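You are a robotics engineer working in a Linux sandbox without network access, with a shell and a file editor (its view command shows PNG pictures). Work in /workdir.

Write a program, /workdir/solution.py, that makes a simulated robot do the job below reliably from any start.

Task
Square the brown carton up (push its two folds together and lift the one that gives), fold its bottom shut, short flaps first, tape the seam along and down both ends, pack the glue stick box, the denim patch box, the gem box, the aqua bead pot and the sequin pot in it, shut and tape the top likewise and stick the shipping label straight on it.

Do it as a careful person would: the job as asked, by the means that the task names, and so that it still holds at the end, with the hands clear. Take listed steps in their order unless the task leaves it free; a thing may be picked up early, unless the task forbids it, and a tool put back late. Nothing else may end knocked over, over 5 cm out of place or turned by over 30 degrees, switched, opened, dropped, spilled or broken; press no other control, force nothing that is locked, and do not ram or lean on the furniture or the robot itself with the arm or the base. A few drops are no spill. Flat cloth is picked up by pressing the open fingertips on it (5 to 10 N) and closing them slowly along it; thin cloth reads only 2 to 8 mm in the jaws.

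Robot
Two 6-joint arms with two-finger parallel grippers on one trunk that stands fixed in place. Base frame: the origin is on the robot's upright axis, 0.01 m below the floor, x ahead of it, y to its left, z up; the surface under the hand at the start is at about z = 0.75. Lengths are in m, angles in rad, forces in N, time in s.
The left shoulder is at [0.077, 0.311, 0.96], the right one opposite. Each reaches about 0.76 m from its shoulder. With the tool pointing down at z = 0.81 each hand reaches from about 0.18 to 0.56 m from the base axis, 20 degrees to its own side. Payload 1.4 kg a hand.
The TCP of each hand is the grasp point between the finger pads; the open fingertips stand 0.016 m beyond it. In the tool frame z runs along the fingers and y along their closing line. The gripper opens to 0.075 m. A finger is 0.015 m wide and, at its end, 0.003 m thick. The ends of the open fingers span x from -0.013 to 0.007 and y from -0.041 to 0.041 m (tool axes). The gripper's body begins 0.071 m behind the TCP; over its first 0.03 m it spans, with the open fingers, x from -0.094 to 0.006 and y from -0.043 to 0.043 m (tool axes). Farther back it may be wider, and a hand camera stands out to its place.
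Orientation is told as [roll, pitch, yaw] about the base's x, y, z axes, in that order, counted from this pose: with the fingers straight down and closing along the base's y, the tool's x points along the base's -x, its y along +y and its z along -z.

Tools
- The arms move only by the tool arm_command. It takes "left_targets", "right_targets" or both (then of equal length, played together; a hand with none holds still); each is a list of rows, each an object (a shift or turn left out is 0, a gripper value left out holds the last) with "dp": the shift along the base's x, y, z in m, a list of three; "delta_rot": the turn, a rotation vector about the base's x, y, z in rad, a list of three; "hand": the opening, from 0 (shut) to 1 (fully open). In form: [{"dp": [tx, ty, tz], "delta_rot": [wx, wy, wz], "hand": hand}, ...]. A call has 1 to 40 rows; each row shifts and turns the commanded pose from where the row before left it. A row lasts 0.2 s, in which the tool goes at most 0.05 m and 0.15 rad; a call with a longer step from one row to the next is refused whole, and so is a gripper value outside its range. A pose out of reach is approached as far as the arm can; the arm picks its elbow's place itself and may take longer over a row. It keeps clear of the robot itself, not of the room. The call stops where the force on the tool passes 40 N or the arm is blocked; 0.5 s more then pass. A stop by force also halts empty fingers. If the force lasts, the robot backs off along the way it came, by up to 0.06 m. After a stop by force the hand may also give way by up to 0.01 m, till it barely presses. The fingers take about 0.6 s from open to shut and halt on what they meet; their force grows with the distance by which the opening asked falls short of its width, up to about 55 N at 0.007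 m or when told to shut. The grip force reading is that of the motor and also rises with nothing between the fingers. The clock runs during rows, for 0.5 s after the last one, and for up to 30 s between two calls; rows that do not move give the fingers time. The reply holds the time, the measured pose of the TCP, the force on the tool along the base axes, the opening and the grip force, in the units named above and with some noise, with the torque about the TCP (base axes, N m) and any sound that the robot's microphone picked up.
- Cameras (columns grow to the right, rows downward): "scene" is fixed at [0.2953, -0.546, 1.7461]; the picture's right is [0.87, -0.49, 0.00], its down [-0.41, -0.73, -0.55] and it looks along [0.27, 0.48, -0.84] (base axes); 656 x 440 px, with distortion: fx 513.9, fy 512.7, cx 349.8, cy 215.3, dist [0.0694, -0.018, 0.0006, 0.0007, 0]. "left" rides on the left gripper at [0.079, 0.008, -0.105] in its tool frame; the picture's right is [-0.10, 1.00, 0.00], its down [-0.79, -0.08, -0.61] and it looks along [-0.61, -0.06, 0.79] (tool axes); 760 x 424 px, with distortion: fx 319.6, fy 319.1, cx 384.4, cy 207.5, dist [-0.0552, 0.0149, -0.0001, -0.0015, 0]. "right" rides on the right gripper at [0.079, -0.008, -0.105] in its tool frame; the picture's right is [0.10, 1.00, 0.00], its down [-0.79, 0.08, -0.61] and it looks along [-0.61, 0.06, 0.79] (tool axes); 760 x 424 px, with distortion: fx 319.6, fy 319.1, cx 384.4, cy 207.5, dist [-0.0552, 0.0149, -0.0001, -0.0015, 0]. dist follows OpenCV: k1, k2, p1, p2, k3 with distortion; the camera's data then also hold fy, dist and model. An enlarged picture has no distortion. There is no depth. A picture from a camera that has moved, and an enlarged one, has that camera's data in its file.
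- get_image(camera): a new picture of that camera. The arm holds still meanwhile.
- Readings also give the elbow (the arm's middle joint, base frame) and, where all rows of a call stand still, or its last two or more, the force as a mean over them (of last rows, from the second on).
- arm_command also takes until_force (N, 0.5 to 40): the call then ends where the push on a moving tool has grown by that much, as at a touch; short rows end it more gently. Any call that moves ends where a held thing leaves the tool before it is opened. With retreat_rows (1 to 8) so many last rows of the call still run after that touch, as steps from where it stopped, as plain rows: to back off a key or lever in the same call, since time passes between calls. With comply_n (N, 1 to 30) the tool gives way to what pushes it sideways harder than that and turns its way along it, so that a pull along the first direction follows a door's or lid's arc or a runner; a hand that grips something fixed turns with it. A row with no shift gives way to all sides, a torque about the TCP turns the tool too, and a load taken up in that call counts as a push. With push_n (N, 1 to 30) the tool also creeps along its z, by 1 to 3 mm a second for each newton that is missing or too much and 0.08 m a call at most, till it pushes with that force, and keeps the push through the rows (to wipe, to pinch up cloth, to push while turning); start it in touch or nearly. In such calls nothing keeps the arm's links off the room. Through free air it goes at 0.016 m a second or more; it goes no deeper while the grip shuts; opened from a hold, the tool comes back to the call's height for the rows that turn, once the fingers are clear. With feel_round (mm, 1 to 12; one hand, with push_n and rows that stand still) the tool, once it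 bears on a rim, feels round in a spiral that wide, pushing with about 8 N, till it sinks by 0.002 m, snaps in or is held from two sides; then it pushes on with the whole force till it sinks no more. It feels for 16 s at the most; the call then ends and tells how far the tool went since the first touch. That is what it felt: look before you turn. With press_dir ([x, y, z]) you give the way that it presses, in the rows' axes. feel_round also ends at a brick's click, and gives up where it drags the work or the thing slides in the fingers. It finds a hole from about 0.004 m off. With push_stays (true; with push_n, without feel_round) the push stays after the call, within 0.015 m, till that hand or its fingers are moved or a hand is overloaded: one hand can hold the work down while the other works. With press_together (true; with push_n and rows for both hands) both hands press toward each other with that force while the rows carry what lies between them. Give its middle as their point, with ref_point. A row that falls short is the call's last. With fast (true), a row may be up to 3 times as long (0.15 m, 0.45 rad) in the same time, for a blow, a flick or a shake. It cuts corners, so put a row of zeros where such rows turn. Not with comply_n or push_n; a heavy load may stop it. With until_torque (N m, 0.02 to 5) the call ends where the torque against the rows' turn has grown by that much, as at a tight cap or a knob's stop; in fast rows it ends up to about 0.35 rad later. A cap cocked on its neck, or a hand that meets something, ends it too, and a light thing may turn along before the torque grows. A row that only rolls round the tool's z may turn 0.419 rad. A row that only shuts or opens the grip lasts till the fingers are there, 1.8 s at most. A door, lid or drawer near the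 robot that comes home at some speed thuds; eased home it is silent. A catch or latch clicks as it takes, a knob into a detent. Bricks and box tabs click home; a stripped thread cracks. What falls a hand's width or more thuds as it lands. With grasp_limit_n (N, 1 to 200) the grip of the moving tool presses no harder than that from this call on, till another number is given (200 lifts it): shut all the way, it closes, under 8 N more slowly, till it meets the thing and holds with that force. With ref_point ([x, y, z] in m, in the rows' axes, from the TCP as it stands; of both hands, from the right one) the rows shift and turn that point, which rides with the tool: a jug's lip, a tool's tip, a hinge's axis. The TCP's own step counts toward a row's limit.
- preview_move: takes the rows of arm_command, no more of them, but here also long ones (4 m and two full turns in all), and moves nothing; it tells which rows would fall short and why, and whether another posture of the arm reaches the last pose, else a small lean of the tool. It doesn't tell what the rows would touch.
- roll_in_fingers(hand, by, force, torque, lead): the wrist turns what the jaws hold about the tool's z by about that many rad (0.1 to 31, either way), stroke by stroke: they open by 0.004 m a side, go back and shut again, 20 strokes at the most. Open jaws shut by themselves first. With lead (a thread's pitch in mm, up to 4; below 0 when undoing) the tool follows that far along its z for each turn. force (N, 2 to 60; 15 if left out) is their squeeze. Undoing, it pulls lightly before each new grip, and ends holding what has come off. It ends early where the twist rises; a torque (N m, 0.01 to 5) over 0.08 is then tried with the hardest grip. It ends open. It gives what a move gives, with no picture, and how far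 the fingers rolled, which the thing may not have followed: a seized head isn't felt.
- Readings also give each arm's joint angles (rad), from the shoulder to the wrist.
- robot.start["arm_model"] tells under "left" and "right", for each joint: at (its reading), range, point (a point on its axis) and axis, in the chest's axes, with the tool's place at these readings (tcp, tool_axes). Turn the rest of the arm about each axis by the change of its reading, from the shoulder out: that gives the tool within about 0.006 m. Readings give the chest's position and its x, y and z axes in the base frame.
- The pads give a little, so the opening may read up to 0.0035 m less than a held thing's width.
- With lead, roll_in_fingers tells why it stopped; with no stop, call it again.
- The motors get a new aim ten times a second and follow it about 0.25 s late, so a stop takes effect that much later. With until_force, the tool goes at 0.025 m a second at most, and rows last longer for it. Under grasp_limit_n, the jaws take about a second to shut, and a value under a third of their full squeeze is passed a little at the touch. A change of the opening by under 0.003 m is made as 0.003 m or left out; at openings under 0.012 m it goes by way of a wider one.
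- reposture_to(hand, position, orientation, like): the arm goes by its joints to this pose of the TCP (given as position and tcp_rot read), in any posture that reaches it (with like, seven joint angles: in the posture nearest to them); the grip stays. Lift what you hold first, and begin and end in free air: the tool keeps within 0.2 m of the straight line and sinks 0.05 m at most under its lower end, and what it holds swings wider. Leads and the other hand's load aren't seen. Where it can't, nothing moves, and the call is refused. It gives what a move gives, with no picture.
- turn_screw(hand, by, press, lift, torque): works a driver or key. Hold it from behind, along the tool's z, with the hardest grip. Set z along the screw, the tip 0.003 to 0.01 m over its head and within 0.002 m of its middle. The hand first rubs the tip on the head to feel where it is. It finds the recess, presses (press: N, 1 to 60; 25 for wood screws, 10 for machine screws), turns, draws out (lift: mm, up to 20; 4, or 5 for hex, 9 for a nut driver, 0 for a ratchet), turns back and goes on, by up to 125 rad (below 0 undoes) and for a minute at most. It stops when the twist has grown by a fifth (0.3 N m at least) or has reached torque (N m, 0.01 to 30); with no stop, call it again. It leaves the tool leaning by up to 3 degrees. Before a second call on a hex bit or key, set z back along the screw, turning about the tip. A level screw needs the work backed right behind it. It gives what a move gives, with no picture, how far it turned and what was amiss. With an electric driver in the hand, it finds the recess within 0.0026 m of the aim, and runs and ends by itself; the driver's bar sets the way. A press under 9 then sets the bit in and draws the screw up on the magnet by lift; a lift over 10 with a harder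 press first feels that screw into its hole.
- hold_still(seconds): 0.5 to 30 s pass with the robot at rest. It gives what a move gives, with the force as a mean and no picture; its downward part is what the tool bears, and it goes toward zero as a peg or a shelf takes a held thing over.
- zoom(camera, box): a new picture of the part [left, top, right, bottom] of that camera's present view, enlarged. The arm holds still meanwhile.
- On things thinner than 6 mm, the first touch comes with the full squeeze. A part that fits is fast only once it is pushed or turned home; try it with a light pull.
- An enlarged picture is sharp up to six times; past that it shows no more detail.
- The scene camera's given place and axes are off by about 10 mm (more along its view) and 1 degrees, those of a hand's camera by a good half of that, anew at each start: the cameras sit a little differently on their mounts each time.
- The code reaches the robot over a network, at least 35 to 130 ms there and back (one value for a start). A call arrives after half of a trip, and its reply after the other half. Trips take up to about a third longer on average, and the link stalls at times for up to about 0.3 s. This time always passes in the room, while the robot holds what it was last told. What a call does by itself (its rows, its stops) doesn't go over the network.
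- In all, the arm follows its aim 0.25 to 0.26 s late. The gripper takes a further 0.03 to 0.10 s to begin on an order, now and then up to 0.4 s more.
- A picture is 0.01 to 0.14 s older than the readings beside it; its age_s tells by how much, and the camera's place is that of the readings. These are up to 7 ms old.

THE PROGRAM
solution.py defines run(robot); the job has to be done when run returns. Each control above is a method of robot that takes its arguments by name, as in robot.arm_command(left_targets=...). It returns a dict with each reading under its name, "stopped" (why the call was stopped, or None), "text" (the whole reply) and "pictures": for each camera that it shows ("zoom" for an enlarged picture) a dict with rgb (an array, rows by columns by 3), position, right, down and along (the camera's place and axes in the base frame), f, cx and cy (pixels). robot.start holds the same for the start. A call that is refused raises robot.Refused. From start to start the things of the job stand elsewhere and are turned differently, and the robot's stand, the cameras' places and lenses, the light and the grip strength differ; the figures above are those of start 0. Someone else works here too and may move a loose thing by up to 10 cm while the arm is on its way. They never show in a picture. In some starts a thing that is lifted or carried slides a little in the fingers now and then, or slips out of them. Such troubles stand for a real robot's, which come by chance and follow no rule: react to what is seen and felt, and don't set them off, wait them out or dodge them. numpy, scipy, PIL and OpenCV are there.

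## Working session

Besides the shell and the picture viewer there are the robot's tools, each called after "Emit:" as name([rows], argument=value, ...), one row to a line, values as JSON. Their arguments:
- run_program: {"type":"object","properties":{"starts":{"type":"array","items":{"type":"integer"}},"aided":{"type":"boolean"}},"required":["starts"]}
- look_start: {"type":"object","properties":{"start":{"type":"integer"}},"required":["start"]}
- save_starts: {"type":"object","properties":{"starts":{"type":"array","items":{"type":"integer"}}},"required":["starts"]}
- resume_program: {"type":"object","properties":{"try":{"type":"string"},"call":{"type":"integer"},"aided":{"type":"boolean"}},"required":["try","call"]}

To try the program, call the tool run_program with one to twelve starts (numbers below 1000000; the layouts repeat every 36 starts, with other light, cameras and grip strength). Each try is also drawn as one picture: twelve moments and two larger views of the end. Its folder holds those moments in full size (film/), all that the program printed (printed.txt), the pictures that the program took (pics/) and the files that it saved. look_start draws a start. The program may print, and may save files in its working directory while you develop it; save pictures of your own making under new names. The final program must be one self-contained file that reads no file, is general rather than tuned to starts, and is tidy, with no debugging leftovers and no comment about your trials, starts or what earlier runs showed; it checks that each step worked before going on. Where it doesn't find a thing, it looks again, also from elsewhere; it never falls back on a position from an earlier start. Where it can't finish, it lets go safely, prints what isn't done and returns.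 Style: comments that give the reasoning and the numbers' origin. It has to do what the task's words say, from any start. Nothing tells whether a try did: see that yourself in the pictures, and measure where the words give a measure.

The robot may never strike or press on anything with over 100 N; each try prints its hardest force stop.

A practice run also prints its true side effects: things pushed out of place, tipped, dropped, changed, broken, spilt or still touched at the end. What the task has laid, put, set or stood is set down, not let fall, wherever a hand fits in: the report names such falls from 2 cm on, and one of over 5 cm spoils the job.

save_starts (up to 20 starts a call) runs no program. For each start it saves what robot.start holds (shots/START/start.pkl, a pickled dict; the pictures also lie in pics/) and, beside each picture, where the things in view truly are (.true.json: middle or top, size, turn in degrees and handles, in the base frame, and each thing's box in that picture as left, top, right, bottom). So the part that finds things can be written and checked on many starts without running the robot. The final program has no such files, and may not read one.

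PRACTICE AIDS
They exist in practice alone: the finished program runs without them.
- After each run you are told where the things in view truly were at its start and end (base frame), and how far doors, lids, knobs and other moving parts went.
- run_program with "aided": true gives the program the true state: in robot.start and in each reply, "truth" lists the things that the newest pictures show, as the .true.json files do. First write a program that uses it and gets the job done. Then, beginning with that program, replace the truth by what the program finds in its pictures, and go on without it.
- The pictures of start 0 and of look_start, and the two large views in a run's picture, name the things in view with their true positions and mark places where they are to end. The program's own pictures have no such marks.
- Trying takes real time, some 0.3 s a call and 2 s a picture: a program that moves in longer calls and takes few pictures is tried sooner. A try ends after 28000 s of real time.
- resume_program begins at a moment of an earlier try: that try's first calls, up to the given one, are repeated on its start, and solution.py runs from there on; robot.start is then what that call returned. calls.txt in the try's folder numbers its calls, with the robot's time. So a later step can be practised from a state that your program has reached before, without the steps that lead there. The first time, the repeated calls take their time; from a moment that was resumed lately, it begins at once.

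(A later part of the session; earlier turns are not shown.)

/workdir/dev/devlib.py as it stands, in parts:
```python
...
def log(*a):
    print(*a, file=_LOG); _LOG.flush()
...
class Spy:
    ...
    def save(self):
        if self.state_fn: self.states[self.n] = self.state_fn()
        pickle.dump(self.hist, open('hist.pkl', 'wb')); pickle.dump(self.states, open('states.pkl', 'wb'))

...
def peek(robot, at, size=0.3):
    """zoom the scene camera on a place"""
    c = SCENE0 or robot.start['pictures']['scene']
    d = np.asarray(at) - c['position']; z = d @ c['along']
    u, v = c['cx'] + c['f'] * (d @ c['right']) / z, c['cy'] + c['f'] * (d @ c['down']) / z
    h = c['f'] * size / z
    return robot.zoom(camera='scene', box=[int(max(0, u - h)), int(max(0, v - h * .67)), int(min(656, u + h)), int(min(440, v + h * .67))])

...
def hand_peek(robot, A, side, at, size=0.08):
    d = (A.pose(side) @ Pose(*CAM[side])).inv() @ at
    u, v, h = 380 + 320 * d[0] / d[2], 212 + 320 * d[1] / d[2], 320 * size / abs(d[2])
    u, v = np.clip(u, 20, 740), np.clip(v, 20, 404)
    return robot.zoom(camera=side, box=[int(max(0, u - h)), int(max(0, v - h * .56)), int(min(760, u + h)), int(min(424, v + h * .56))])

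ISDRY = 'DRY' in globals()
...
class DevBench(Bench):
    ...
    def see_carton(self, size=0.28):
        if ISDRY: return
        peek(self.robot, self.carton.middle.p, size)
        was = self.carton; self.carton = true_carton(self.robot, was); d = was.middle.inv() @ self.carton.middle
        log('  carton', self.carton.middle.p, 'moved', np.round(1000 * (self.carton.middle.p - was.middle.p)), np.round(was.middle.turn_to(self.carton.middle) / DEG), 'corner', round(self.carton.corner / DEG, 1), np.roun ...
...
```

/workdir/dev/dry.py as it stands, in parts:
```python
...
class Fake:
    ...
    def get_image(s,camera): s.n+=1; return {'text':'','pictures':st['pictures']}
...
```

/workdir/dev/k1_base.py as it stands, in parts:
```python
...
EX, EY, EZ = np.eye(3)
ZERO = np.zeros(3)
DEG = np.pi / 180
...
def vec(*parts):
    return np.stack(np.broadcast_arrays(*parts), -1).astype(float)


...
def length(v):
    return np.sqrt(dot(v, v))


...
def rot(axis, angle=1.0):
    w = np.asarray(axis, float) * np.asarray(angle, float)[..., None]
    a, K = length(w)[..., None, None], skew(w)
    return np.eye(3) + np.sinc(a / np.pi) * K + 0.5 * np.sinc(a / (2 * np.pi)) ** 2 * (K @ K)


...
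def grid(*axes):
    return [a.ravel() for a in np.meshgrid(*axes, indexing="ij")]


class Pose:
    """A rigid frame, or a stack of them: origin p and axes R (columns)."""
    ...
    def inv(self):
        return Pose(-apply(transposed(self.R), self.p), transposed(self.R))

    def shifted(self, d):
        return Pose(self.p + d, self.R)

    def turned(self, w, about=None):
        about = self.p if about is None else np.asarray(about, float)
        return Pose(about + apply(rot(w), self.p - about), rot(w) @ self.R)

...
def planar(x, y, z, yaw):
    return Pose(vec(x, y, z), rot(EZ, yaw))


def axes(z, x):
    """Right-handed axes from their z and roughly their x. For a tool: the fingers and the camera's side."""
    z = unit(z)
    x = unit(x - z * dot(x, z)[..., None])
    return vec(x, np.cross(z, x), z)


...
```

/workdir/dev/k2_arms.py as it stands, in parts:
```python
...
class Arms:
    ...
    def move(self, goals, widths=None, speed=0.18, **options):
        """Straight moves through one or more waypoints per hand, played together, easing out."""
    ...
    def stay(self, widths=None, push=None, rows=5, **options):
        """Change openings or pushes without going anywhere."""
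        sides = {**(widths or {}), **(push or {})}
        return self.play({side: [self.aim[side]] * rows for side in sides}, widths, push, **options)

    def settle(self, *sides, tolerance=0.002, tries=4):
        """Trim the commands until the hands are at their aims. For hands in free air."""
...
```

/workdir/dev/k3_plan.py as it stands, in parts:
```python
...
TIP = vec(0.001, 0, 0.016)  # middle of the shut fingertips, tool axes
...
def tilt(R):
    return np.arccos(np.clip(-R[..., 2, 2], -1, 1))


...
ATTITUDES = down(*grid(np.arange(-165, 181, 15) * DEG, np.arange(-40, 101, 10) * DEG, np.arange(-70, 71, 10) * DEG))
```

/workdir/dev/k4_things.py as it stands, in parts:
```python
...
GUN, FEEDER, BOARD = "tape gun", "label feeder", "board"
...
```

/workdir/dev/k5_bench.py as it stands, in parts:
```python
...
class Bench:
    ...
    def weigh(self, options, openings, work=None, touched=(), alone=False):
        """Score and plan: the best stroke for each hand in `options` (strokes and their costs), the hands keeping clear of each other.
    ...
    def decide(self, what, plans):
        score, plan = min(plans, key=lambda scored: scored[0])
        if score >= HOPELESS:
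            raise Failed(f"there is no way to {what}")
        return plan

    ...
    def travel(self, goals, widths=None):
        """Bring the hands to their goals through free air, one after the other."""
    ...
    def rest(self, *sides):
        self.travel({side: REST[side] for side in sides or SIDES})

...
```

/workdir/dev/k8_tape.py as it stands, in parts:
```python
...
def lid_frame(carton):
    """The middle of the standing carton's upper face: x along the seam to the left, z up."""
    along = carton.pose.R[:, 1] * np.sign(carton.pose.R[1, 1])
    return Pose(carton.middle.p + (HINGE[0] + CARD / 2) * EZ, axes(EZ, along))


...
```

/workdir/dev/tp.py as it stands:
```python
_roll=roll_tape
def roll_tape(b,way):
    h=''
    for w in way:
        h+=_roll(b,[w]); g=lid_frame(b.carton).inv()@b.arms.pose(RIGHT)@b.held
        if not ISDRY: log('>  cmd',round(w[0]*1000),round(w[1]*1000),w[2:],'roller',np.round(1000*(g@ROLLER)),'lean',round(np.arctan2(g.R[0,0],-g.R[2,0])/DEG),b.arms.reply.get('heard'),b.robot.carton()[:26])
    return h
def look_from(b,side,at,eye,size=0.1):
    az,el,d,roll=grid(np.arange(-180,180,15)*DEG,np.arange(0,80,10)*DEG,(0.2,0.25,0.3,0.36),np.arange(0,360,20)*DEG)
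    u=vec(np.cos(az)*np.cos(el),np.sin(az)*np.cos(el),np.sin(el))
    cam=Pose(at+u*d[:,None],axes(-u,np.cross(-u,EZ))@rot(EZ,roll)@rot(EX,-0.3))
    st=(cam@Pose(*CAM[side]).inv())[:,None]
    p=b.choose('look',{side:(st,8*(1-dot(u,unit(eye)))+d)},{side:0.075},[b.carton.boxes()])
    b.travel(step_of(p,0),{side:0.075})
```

View /workdir/start0/pics/000_scene.png

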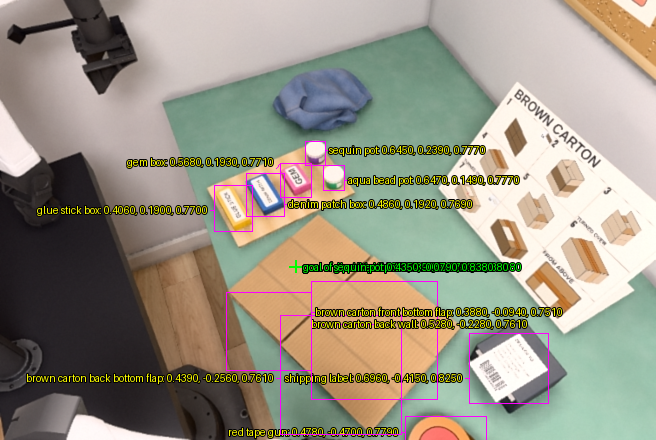

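```bash
cd /workdir && cat > dev/lab.py <<'EOF'
LABEL_LONG, LABEL_WIDE = 0.114, 0.076
ON_FEEDER = Pose((-0.027,0,0.075))
def plan_label(b):
    lab=b.places[FEEDER]@ON_FEEDER; lid=lid_frame(b.carton)
    slant,pitch,face,way=grid(np.arange(-80,81,10)*DEG,np.arange(0,31,5)*DEG,(-1,1),(0,np.pi))
    tips=Pose(vec(-LABEL_LONG/2+0.014,-0.022*np.sin(slant),0),rot(EZ,slant)@axes(EX,face[:,None]*EY))
    grip=tips@Pose(-TIP)
    pick=lab@grip.turned(pitch[:,None]*EY,tips.p)
    steps=[pick.shifted(-0.04*lab.R[:,0]),pick]
    for a,h in ((30,0.02),(20,0.0)):
        steps.append(lid@Pose(vec(0,0,h+0.006),rot(EZ,way))@grip.turned(a*DEG*EY,tips.p))
    strokes=Pose(np.stack([s.p for s in steps],1),np.stack([s.R for s in steps],1))
    cost=(pitch/0.35)**2+0.3*slant**2
    sc,plan=b.weigh({RIGHT:(strokes,cost)},{RIGHT:0.012},touched=(FEEDER,),alone=True)
    i=np.argmin(length(strokes.p-plan[RIGHT].p).sum(1)+np.abs(strokes.R-plan[RIGHT].R).sum((1,2,3)))
    log('> label',sc,slant[i]/DEG,pitch[i]/DEG,face[i],way[i])
    return sc,plan
def experiment(robot,A):
    b=DevBench(robot,A); b.see_carton(); A.point[RIGHT]=TIP
    peek(robot,(0.8,0.05,0.85),0.2)
    st=b.decide('label',[plan_label(b)])[RIGHT]
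    lab=b.places[FEEDER]@ON_FEEDER
    b.rest(LEFT)
    look_from(b,RIGHT,lab@(-0.03,0,0),vec(-0.3,-1,0.3)); hand_peek(robot,A,RIGHT,lab@(-0.02,0,0),0.09)
    b.travel({RIGHT:st[0]},{RIGHT:0.025}); A.settle(RIGHT)
    A.move({RIGHT:st[1]},speed=0.04); A.settle(RIGHT)
    robot.get_image(camera=RIGHT)
    A.stay({RIGHT:0},rows=1,grasp_limit_n=25)
    robot.get_image(camera=RIGHT)
    for d in ((-0.01,0,0.003),(-0.03,0,0.015),(-0.05,0,0.06)):
        A.move({RIGHT:st[1].shifted(lab.R@d)},speed=0.03)
        robot.get_image(camera=RIGHT); log(robot.truth['shipping label'])
    peek(robot,A.aim[RIGHT].p,0.15)
EOF
dev/B tp.py,lab.py 28 56 505
```

```text
resume 056_start28 505
> label 1.410261566235842 20.0 14.999999999999998 -1 3.141592653589793
> label scores [1.41]
>     right margin 0.25 z[ 0.89  0.39 -0.24] cam[ 0.38 -0.92 -0.09] -> z[ 0.84 -0.45 -0.32] cam[-0.5  -0.86 -0.12]
> look scores [0.22]
>     right margin 0.41 z[ 0.31  0.71 -0.63] cam[ 0.05 -0.68 -0.73] -> z[ 0.31  0.71 -0.63] cam[ 0.05 -0.68 -0.73]
dry calls 16 worst margin (np.float64(0.109), 5, 'right', array([ 0.594, -0.313,  0.944]))
```

Emit:
resume_program(try="056_start28", call=505, aided=true)

```text
start 28: the program ran to its end; ended at 1362 s after 18 calls; force stops 0; side effects: order label is still touched; picture: runs/057_start28/film.png
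truly, at the start (base frame, m): brown carton middle [0.493, 0.022, 0.75], turned -91.0 degrees; glue stick box middle [0.617, 0.331, 0.768], turned -80.0 degrees; brown carton inside top [0.449, 0.023, 0.836], turned -91.0 degrees; denim patch box middle [0.538, 0.317, 0.767], turned -80.0 degrees; gem box middle [0.458, 0.303, 0.769], turned -80.0 degrees; aqua bead pot middle [0.373, 0.334, 0.775], turned -80.0 degrees; sequin pot middle [0.389, 0.245, 0.775], turned -80.0 degrees; shipping label middle [0.673, -0.267, 0.823], turned -87.0 degrees; brown carton back bottom flap middle [0.396, -0.145, 0.76], turned to 0.0 degrees (shut 90.0, open 0.0); brown carton front bottom flap middle [0.4, 0.024, 0.75], turned to 0.0 degrees (shut 90.0, open 0.0); brown carton right bottom flap middle [0.399, -0.181, 0.753], turned to -0.0 degrees (shut 90.0, open 0.0); brown carton left bottom flap middle [0.404, 0.059, 0.757], turned to 0.0 degrees (shut 90.0, open 0.0); brown carton back wall middle [0.49, -0.147, 0.76], turned to 178.0 degrees (shut 90.0, open 0.0); brown carton right wall middle [0.489, -0.183, 0.753], turned to 2.0 degrees (shut 90.0, open 0.0); brown carton left wall middle [0.494, 0.057, 0.757], turned to 2.0 degrees (shut 90.0, open 0.0); brown carton back top flap middle [0.583, -0.15, 0.76], turned to 0.0 degrees (shut 90.0, open 0.0)
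truly, at the end (base frame, m): brown carton middle [0.466, 0.041, 0.8], turned -49.0 degrees; shipping label middle [0.617, -0.27, 0.866], turned -87.0 degrees; label feeder middle [0.699, -0.266, 0.785], turned -87.0 degrees; brown carton right wall middle [0.479, -0.107, 0.8], turned to 90.5 degrees (shut 90.0, open 0.0); brown carton right top flap middle [0.452, -0.074, 0.847], turned to 90.0 degrees (shut 90.0, open 0.0); brown carton right bottom flap middle [0.452, -0.074, 0.753], turned to 89.7 degrees (shut 90.0, open 0.0); brown carton back top flap middle [0.366, -0.043, 0.851], turned to 90.2 degrees (shut 90.0, open 0.0); brown carton front top flap middle [0.434, 0.013, 0.851], turned to 90.3 degrees (shut 90.0, open 0.0); brown carton back wall middle [0.334, -0.071, 0.8], turned to 89.5 degrees (shut 90.0, open 0.0); red tape gun middle [0.398, -0.503, 0.777], turned -109.0 degrees; brown carton front bottom flap middle [0.434, 0.013, 0.75], turned to 90.0 degrees (shut 90.0, open 0.0); brown carton left top flap middle [0.348, 0.045, 0.847], turned to 90.0 degrees (shut 90.0, open 0.0); order board middle [0.499, 0.311, 0.752], turned -80.0 degrees; yellow backdrop cloth middle [0.662, -0.676, 0.775], its own corners [[0.603, -0.57, 0.749], [0.666, -0.632, 0.749], [0.722, -0.731, 0.777], [0.704, -0.623, 0.765]], 18% lying open; brown carton left wall middle [0.32, 0.078, 0.8], turned to 90.5 degrees (shut 90.0, open 0.0)
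truly, parts that move: brown carton back bottom flap turns from 90 (shut) to 0 (open) degrees: 0 at the start, 0 to 90 on the way, 90 at the end; brown carton front bottom flap turns from 90 (shut) to 0 (open) degrees: 0 at the start, 0 to 90 on the way, 90 at the end; brown carton right bottom flap turns from 90 (shut) to 0 (open) degrees: -0 at the start, -0 to 89.7 on the way, 89.7 at the end; brown carton left bottom flap turns from 90 (shut) to 0 (open) degrees: 0 at the start, 0 to 89.7 on the way, 89.7 at the end; brown carton back wall turns from 90 (shut) to 0 (open) degrees: 178 at the start, 89.2 to 178 on the way, 89.5 at the end; brown carton right wall turns from 90 (shut) to 0 (open) degrees: 2 at the start, 2 to 90.8 on the way, 90.5 at the end; brown carton left wall turns from 90 (shut) to 0 (open) degrees: 2 at the start, 2 to 90.8 on the way, 90.5 at the end; brown carton back top flap turns from 90 (shut) to 0 (open) degrees: 0 at the start, 0 to 90.3 on the way, 90.2 at the end
```

```bash
cd /workdir && dev/L "" 3 520
```

```text
runs/057_start28
#506 zoom scene C[0.466, 0.041, 0.8] y-49 bt=90 ft=90 lt=90 rt=90
 carton [0.4 -0.015 0.8 ] moved [-0. 0. -0.] [0. 0. 0.] corner 90.6 [[90, 90, 90, 90], [90, 90, 90, 90]]
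> label 1.4297329050943084 20.0 14.999999999999998 -1 3.141592653589793
> label scores [1.43]
> right margin 0.25 z[0.89 0.39 -0.24] cam[0.38 -0.92 -0.09] -> z[0.84 -0.45 -0.32] cam[-0.5 -0.86 -0.12]
#508 | L[0.27 0.46 1.018] e[0 0 -2] r[0 -1 1] F[0 -2 -4] w74.9
> look scores [0.22]
> right margin 0.41 z[0.31 0.71 -0.63] cam[0.05 -0.68 -0.73] -> z[0.31 0.71 -0.63] cam[0.05 -0.68 -0.73]
#509 | R[0.614 -0.32 0.872] e[-1 1 -9] r[0 1 0] F[6 -1 3] w74.9
#510 zoom right C[0.466, 0.041, 0.8] y-49 bt=90 ft=90 lt=90 rt=90
#511 | R[0.574 -0.284 0.819] e[-2 1 -8] r[0 1 0] F[2 -1 4] w25.4
#512 | R[0.576 -0.283 0.828] e[0 1 1] r[0 -1 0] F[4 -2 -3] w25.4
#513 | R[0.617 -0.282 0.825] e[1 0 -2] r[0 0 0] F[-7 -1 5] w25.4
#515 | R[0.616 -0.281 0.824] e[1 1 -3] r[0 0 0] F[-6 -1 5] w0.3
#517 | R[0.608 -0.281 0.832] e[3 1 2] r[0 -1 0] F[6 0 -7] w0.3
{'name': 'shipping label', 'centre': [0.665, -0.267, 0.832], 'size': [0.076, 0.114, 0.0], 'yaw': -87.0, 'tilt': 9, 'foot_top_z': [0.823, 0.841]}
#519 | R[0.587 -0.281 0.841] e[1 3 -1] r[0 0 0] F[6 0 -6] w0.3
{'name': 'shipping label', 'centre': [0.643, -0.267, 0.837], 'size': [0.076, 0.114, 0.0], 'yaw': -87.0, 'tilt': 15, 'foot_top_z': [0.823, 0.85]}
#521 | R[0.567 -0.283 0.883] e[1 2 -4] r[0 0 0] F[5 2 -7] w0.3
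#522 get_ right C[0.466, 0.041, 0.8] y-49 bt=90 ft=90 lt=90 rt=90
{'name': 'shipping label', 'centre': [0.617, -0.27, 0.866], 'size': [0.076, 0.114, 0.0], 'yaw': -87.0, 'tilt': 30, 'foot_top_z': [0.84, 0.891]}
real time 35
```

View /workdir/dev/m.png

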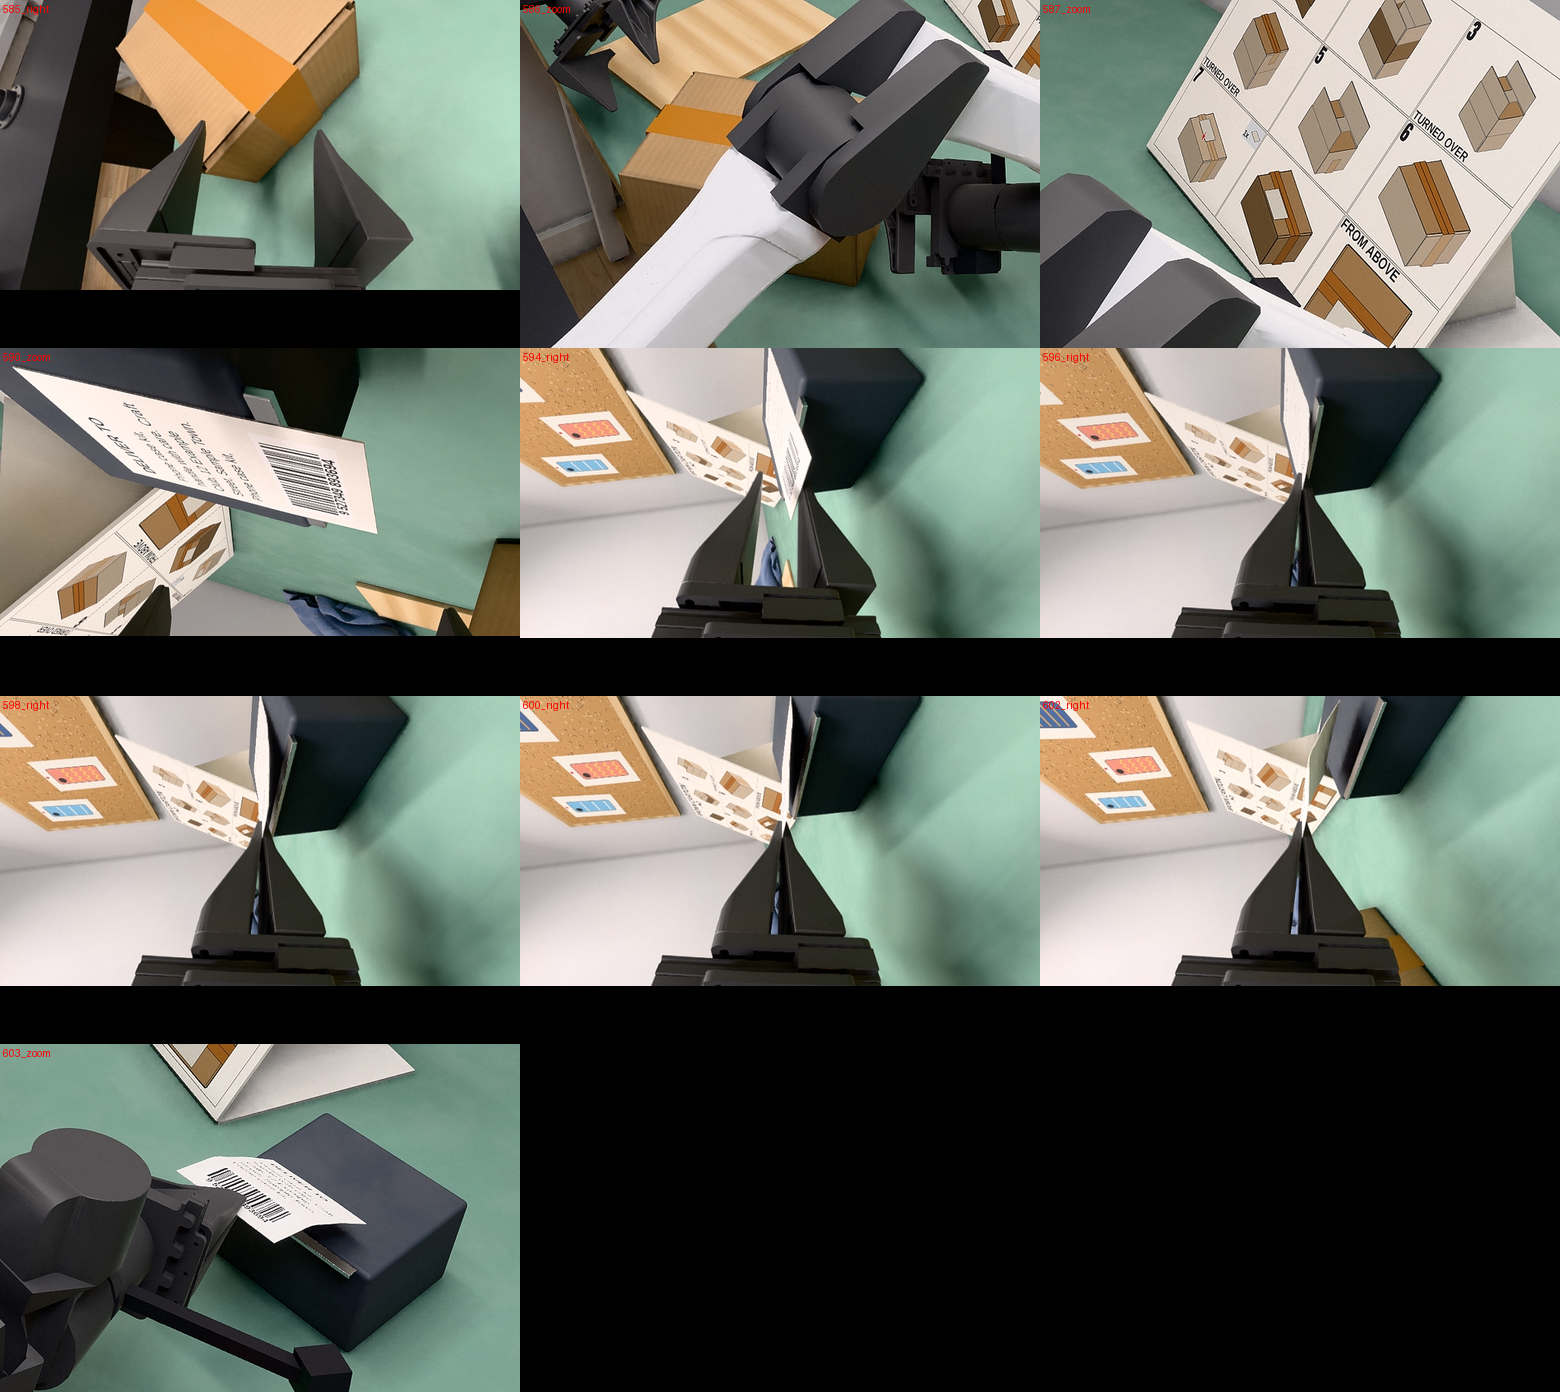

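```bash
cd /workdir && python3 -c "
from PIL import Image
a=Image.open('runs/057_start28/pics/587_zoom.png'); print(a.size)
b=Image.open('runs/057_start28/pics/603_zoom.png')
W=Image.new('RGB',(1500,620))
W.paste(a.crop((150,120,500,440)).resize((680,620),Image.LANCZOS),(0,0))
W.paste(b.crop((200,100,500,320)).resize((820,600),Image.LANCZOS),(680,0))
W.save('dev/m.png')
"
```

```text
(656, 444)
```

View /workdir/dev/m.png

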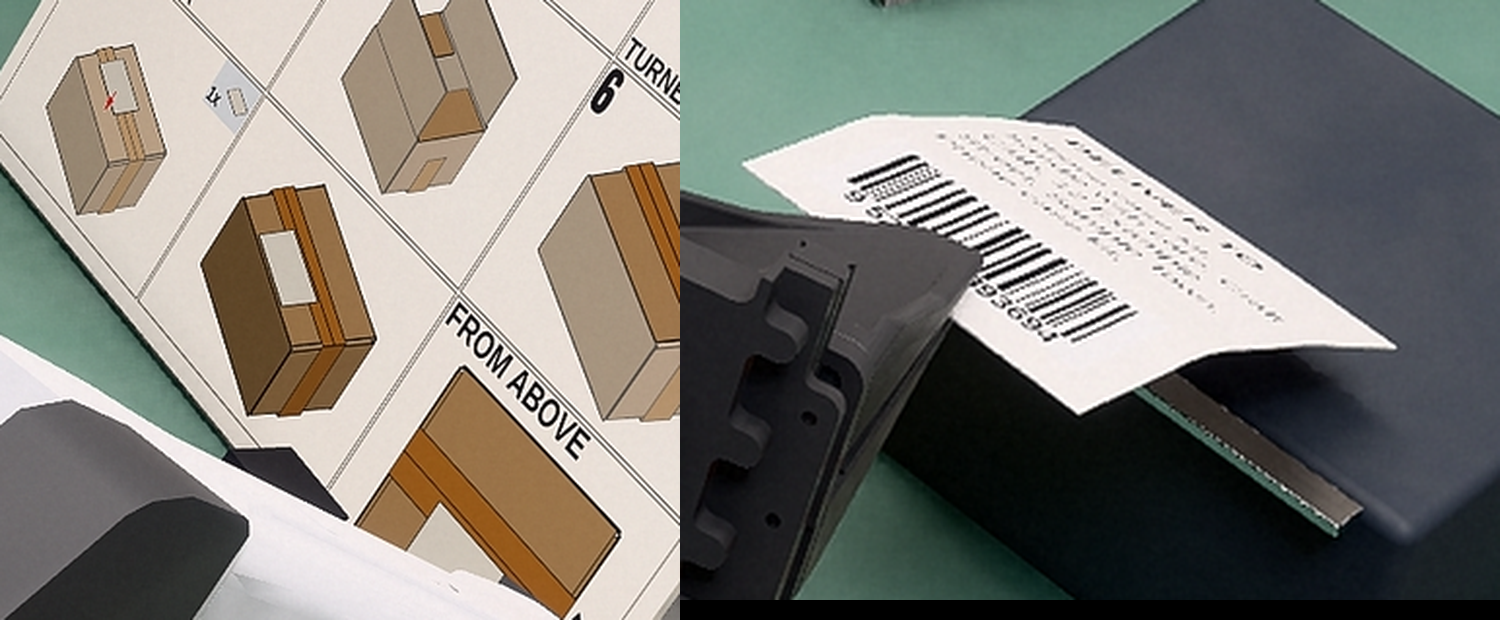

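```bash
cd /workdir && cat > dev/lab.py <<'EOF'
LABEL_LONG, LABEL_WIDE = 0.114, 0.076
ON_FEEDER = Pose((-0.027,0,0.075))
def experiment(robot,A):
    b=DevBench(robot,A)
    lid=lid_frame(b.carton); goal=lid@planar(0,-0.04,0,np.pi)
    slant=20*DEG
    tips=Pose(vec(-LABEL_LONG/2+0.014,-0.022*np.sin(slant),0),rot(EZ,slant)@axes(EX,-EY))
    th=vec(45,32,20,10,4)*DEG
    lay=goal@Pose(tips.p+vec(0.1-0.099*np.cos(th),0,0.099*np.sin(th)),rot(EY,20*DEG)@tips.R)@Pose(-TIP)
    def show(side=None):
        if ISDRY: return
        if side: robot.get_image(camera=side)
        else: peek(robot,goal.p,0.13)
        t=robot.truth['shipping label']; log('   label',np.round(1000*(goal.inv()@t['centre'])),t['yaw']-(goal.yaw/DEG-90),t['tilt'],t['foot_top_z'],'shipping label' in robot.seen)
    pts=goal@vec([0.04,0.04,-0.005],0,[0.06,0,0])
    strokes=Pose(pts,ATTITUDES[:,None])@Pose(-TIP)
    plan=b.decide('lay',[b.weigh({RIGHT:(lay[[-1,-1,-1]][None],0),LEFT:(strokes,tilt(ATTITUDES)**2)},{LEFT:0,RIGHT:0})])
    b.travel({RIGHT:lay[0]}); A.settle(RIGHT); show(RIGHT)
    b.travel({LEFT:plan[LEFT][0]},{LEFT:0}); show(LEFT)
    for k in range(1,5):
        A.move({RIGHT:lay[k]},speed=0.03)
        if k in(2,4): show(RIGHT)
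    A.move({LEFT:plan[LEFT][1]},speed=0.04); A.stay(push={LEFT:-5*EZ}); show(LEFT)
    A.move({LEFT:plan[LEFT][2]},speed=0.02); show(RIGHT)
    A.move({RIGHT:lay[-1].shifted(0.004*EZ)},{RIGHT:0.012},speed=0.01); show(RIGHT)
    A.move({RIGHT:lay[-1].shifted(goal.R@(-0.04,0,0.008))},speed=0.02); show(RIGHT)
    A.move({LEFT:plan[LEFT][2].shifted(goal.R@(-0.04,0,0))},speed=0.02); show(RIGHT)
    A.stay(push={LEFT:ZERO}); A.move({LEFT:plan[LEFT][0]}); show(LEFT)
EOF
dev/B tp.py,lab.py 28 57 523
```

```text
resume 057_start28 523
['return self.play({side: p[leg].toward(p[leg + 1], share) for side, p in points.items()}, widths, **options)', 'goal = {side: self._lead(side, path[min(i, len(path) - 1)], pushes[side][i])', 'raise Failed(f"the {side} hand can\'t reach {np.round(goal.p, 3)}")', "Failed: the right hand can't reach [0.37  0.063 0.871]"]
> lay scores [0.22]
>     right margin 0.22 z[ 0.84 -0.45 -0.32] cam[-0.5  -0.86 -0.12] -> z[ 0.84 -0.45 -0.32] cam[-0.5  -0.86 -0.12]
>     left margin 0.3 z[ 0.15 -0.09 -0.98] cam[-0.5  -0.87  0.  ] -> z[ 0.15 -0.09 -0.98] cam[-0.5  -0.87  0.  ]
dry calls 10 worst margin (np.float64(0.075), 1, 'right', array([0.397, 0.031, 0.987]))
```

```bash
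cd /workdir && sed -i 's/lay\[-1\].shifted(goal.R@(-0.04,0,0.008))/lay[-1].shifted(goal.R@(-0.022,-0.02,0.008)).turned(0.2*EZ)/' dev/lab.py && dev/B tp.py,lab.py 28 57 523
```

```text
resume 057_start28 523
> lay scores [0.22]
>     right margin 0.22 z[ 0.84 -0.45 -0.32] cam[-0.5  -0.86 -0.12] -> z[ 0.84 -0.45 -0.32] cam[-0.5  -0.86 -0.12]
>     left margin 0.3 z[ 0.15 -0.09 -0.98] cam[-0.5  -0.87  0.  ] -> z[ 0.15 -0.09 -0.98] cam[-0.5  -0.87  0.  ]
dry calls 14 worst margin (np.float64(0.075), 1, 'right', array([0.397, 0.031, 0.987]))
```

Emit:
resume_program(try="057_start28", call=523, aided=true)

```text
start 28: the program ran to its end; ended at 1399 s after 27 calls; force stops 0; side effects: none; picture: runs/058_start28/film.png
truly, at the start (base frame, m): brown carton middle [0.493, 0.022, 0.75], turned -91.0 degrees; glue stick box middle [0.617, 0.331, 0.768], turned -80.0 degrees; brown carton inside top [0.449, 0.023, 0.836], turned -91.0 degrees; denim patch box middle [0.538, 0.317, 0.767], turned -80.0 degrees; gem box middle [0.458, 0.303, 0.769], turned -80.0 degrees; aqua bead pot middle [0.373, 0.334, 0.775], turned -80.0 degrees; sequin pot middle [0.389, 0.245, 0.775], turned -80.0 degrees; shipping label middle [0.673, -0.267, 0.823], turned -87.0 degrees; brown carton back bottom flap middle [0.396, -0.145, 0.76], turned to 0.0 degrees (shut 90.0, open 0.0); brown carton front bottom flap middle [0.4, 0.024, 0.75], turned to 0.0 degrees (shut 90.0, open 0.0); brown carton right bottom flap middle [0.399, -0.181, 0.753], turned to -0.0 degrees (shut 90.0, open 0.0); brown carton left bottom flap middle [0.404, 0.059, 0.757], turned to 0.0 degrees (shut 90.0, open 0.0); brown carton back wall middle [0.49, -0.147, 0.76], turned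 to 178.0 degrees (shut 90.0, open 0.0); brown carton right wall middle [0.489, -0.183, 0.753], turned to 2.0 degrees (shut 90.0, open 0.0); brown carton left wall middle [0.494, 0.057, 0.757], turned to 2.0 degrees (shut 90.0, open 0.0); brown carton back top flap middle [0.583, -0.15, 0.76], turned to 0.0 degrees (shut 90.0, open 0.0)
truly, at the end (base frame, m): brown carton middle [0.46, 0.047, 0.8], turned -48.0 degrees; shipping label middle [0.412, 0.021, 0.853], turned -137.0 degrees; brown carton left top flap middle [0.342, 0.048, 0.847], turned to 90.0 degrees (shut 90.0, open 0.0); brown carton front top flap middle [0.428, 0.018, 0.851], turned to 90.2 degrees (shut 90.0, open 0.0); brown carton left wall middle [0.313, 0.08, 0.8], turned to 90.5 degrees (shut 90.0, open 0.0); brown carton back top flap middle [0.362, -0.039, 0.851], turned to 90.2 degrees (shut 90.0, open 0.0); brown carton right top flap middle [0.449, -0.068, 0.847], turned to 90.0 degrees (shut 90.0, open 0.0); brown carton back wall middle [0.33, -0.068, 0.8], turned to 89.5 degrees (shut 90.0, open 0.0); brown carton back bottom flap middle [0.362, -0.039, 0.75], turned to 90.0 degrees (shut 90.0, open 0.0); brown carton right wall middle [0.477, -0.101, 0.8], turned to 90.5 degrees (shut 90.0, open 0.0); order board middle [0.499, 0.311, 0.752], turned -80.0 degrees; label feeder middle [0.699, -0.266, 0.785], turned -87.0 degrees
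truly, parts that move: brown carton back bottom flap turns from 90 (shut) to 0 (open) degrees: 0 at the start, 0 to 90 on the way, 90 at the end; brown carton front bottom flap turns from 90 (shut) to 0 (open) degrees: 0 at the start, 0 to 0 on the way, 0 at the end; brown carton right bottom flap turns from 90 (shut) to 0 (open) degrees: -0 at the start, -0 to -0 on the way, -0 at the end; brown carton left bottom flap turns from 90 (shut) to 0 (open) degrees: 0 at the start, 0 to 89.7 on the way, 89.7 at the end; brown carton back wall turns from 90 (shut) to 0 (open) degrees: 178 at the start, 89.5 to 178 on the way, 89.5 at the end; brown carton right wall turns from 90 (shut) to 0 (open) degrees: 2 at the start, 2 to 90.5 on the way, 90.5 at the end; brown carton left wall turns from 90 (shut) to 0 (open) degrees: 2 at the start, 2 to 90.5 on the way, 90.5 at the end; brown carton back top flap turns from 90 (shut) to 0 (open) degrees: 0 at the start, 0 to 90.2 on the way, 90.2 at the end
```

```bash
cd /workdir && dev/L "" 3 520
```

```text
runs/058_start28
> lay scores [0.22]
> right margin 0.22 z[0.84 -0.45 -0.32] cam[-0.5 -0.86 -0.12] -> z[0.84 -0.45 -0.32] cam[-0.5 -0.86 -0.12]
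> left margin 0.3 z[0.15 -0.09 -0.98] cam[-0.5 -0.87 0. ] -> z[0.15 -0.09 -0.98] cam[-0.5 -0.87 0. ]
#524 | R[0.397 0.029 0.921] e[-6 5 -7] r[-1 1 1] F[0 2 3] w0.3 C[0.466, 0.041, 0.8] y-49 bt=90 ft=90 lt=90 rt=90
#525 repo t=1367.7 | R[0.398 0.03 0.921] e[-1 2 0] r[0 0 0] F[0 -2 -1] w0.3
#526 | R[0.404 0.024 0.926] e[1 0 -2] r[1 0 0] F[3 15 -1] w0.3
#527 | R[0.404 0.023 0.928] e[1 -1 0] r[0 0 0] F[2 12 -1] w0.3
#528 get_ right C[0.466, 0.041, 0.8] y-49 bt=90 ft=90 lt=90
 label [15. -11. 53.] 0.23613464933217188 34 [0.876, 0.935] True
#529 | L[0.451 -0.013 0.924] e[-3 4 -4] r[1 1 -1] F[-13 9 -4] w0.0
#530 get_ left C[0.466, 0.041, 0.8] y-49 bt=90 ft=90 lt=90 rt=90
 label [16. -11. 53.] 0.23613464933217188 34 [0.877, 0.935] True
#531 | R[0.393 0.034 0.908] e[-1 -1 -3] r[-1 0 0] F[-2 -15 0] w0.3
#532 | R[0.388 0.041 0.89 ] e[0 -1 -2] r[-1 0 0] F[-1 -14 2] w0.3
 label [-5. -11. 21.] 0.23613464933217188 25 [0.853, 0.896] True
#534 | R[0.384 0.042 0.875] e[-1 -3 0] r[-2 0 0] F[-1 -15 1] w0.3
#535 | R[0.385 0.048 0.863] e[1 2 -1] r[0 -1 0] F[0 1 2] w0.3
 label [-9. -7. 8.] 0.23613464933217188 4 [0.853, 0.87] True
#537 | L[0.455 -0.015 0.864] e[0 2 -4] r[0 0 0] F[1 0 3] w0.0
#538 | L[0.455 -0.014 0.862] e[0 3 -6] r[0 0 0] F[1 0 6] w0.0
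 label [-9. -7. 8.] 0.23613464933217188 6 [0.853, 0.87] True
#540 | L[0.435 0.013 0.863] e[10 -5 -6] r[-1 -3 0] F[9 -8 3] w0.0 C[0.465, 0.042, 0.8] y-49 bt=90 ft=90 lt=90 rt=90
 label [-12. -7. 8.] 0.23613464933217188 4 [0.853, 0.869] True
#542 | R[0.384 0.05 0.865] e[0 4 -4] r[0 -1 0] F[2 6 -1] w12.2 C[0.465, 0.043, 0.8] y-49 bt=90 ft=90 lt=90 rt=90
 label [-13. -6. 6.] 0.23613464933217188 1 [0.853, 0.866] True
#544 | R[0.355 0.047 0.874] e[0 -3 1] r[-1 -1 0] F[0 9 -2] w12.2 C[0.464, 0.043, 0.8] y-48 bt=90 ft=90 lt=90 rt=90
#545 get_ right C[0.464, 0.043, 0.8] y-48 bt=90 ft=90 lt=90 rt=90
 label [-14. -8. 3.] 1.2361346493321719 0 [0.853, 0.859] True
#546 | L[0.406 0.045 0.863] e[7 -2 -6] r[-1 -2 0] F[7 -7 2] w0.0 C[0.46, 0.047, 0.8] y-48 bt=90 ft=90 lt=90 rt=90
#547 get_ right C[0.46, 0.047, 0.8] y-48 bt=90 ft=90 lt=90 rt=90
 label [-19. -7. 0.] 2.236134649332172 0 [0.853, 0.854] True
#548 | L[0.405 0.05 0.869] e[6 2 1] r[-1 -2 0] F[1 -1 -4] w0.0
#549 | L[0.455 -0.017 0.925] e[1 -1 -3] r[-1 0 0] F[-12 8 -3] w0.0
 label [-19. -7. 0.] 2.236134649332172 0 [0.853, 0.854] True
real time 77
```

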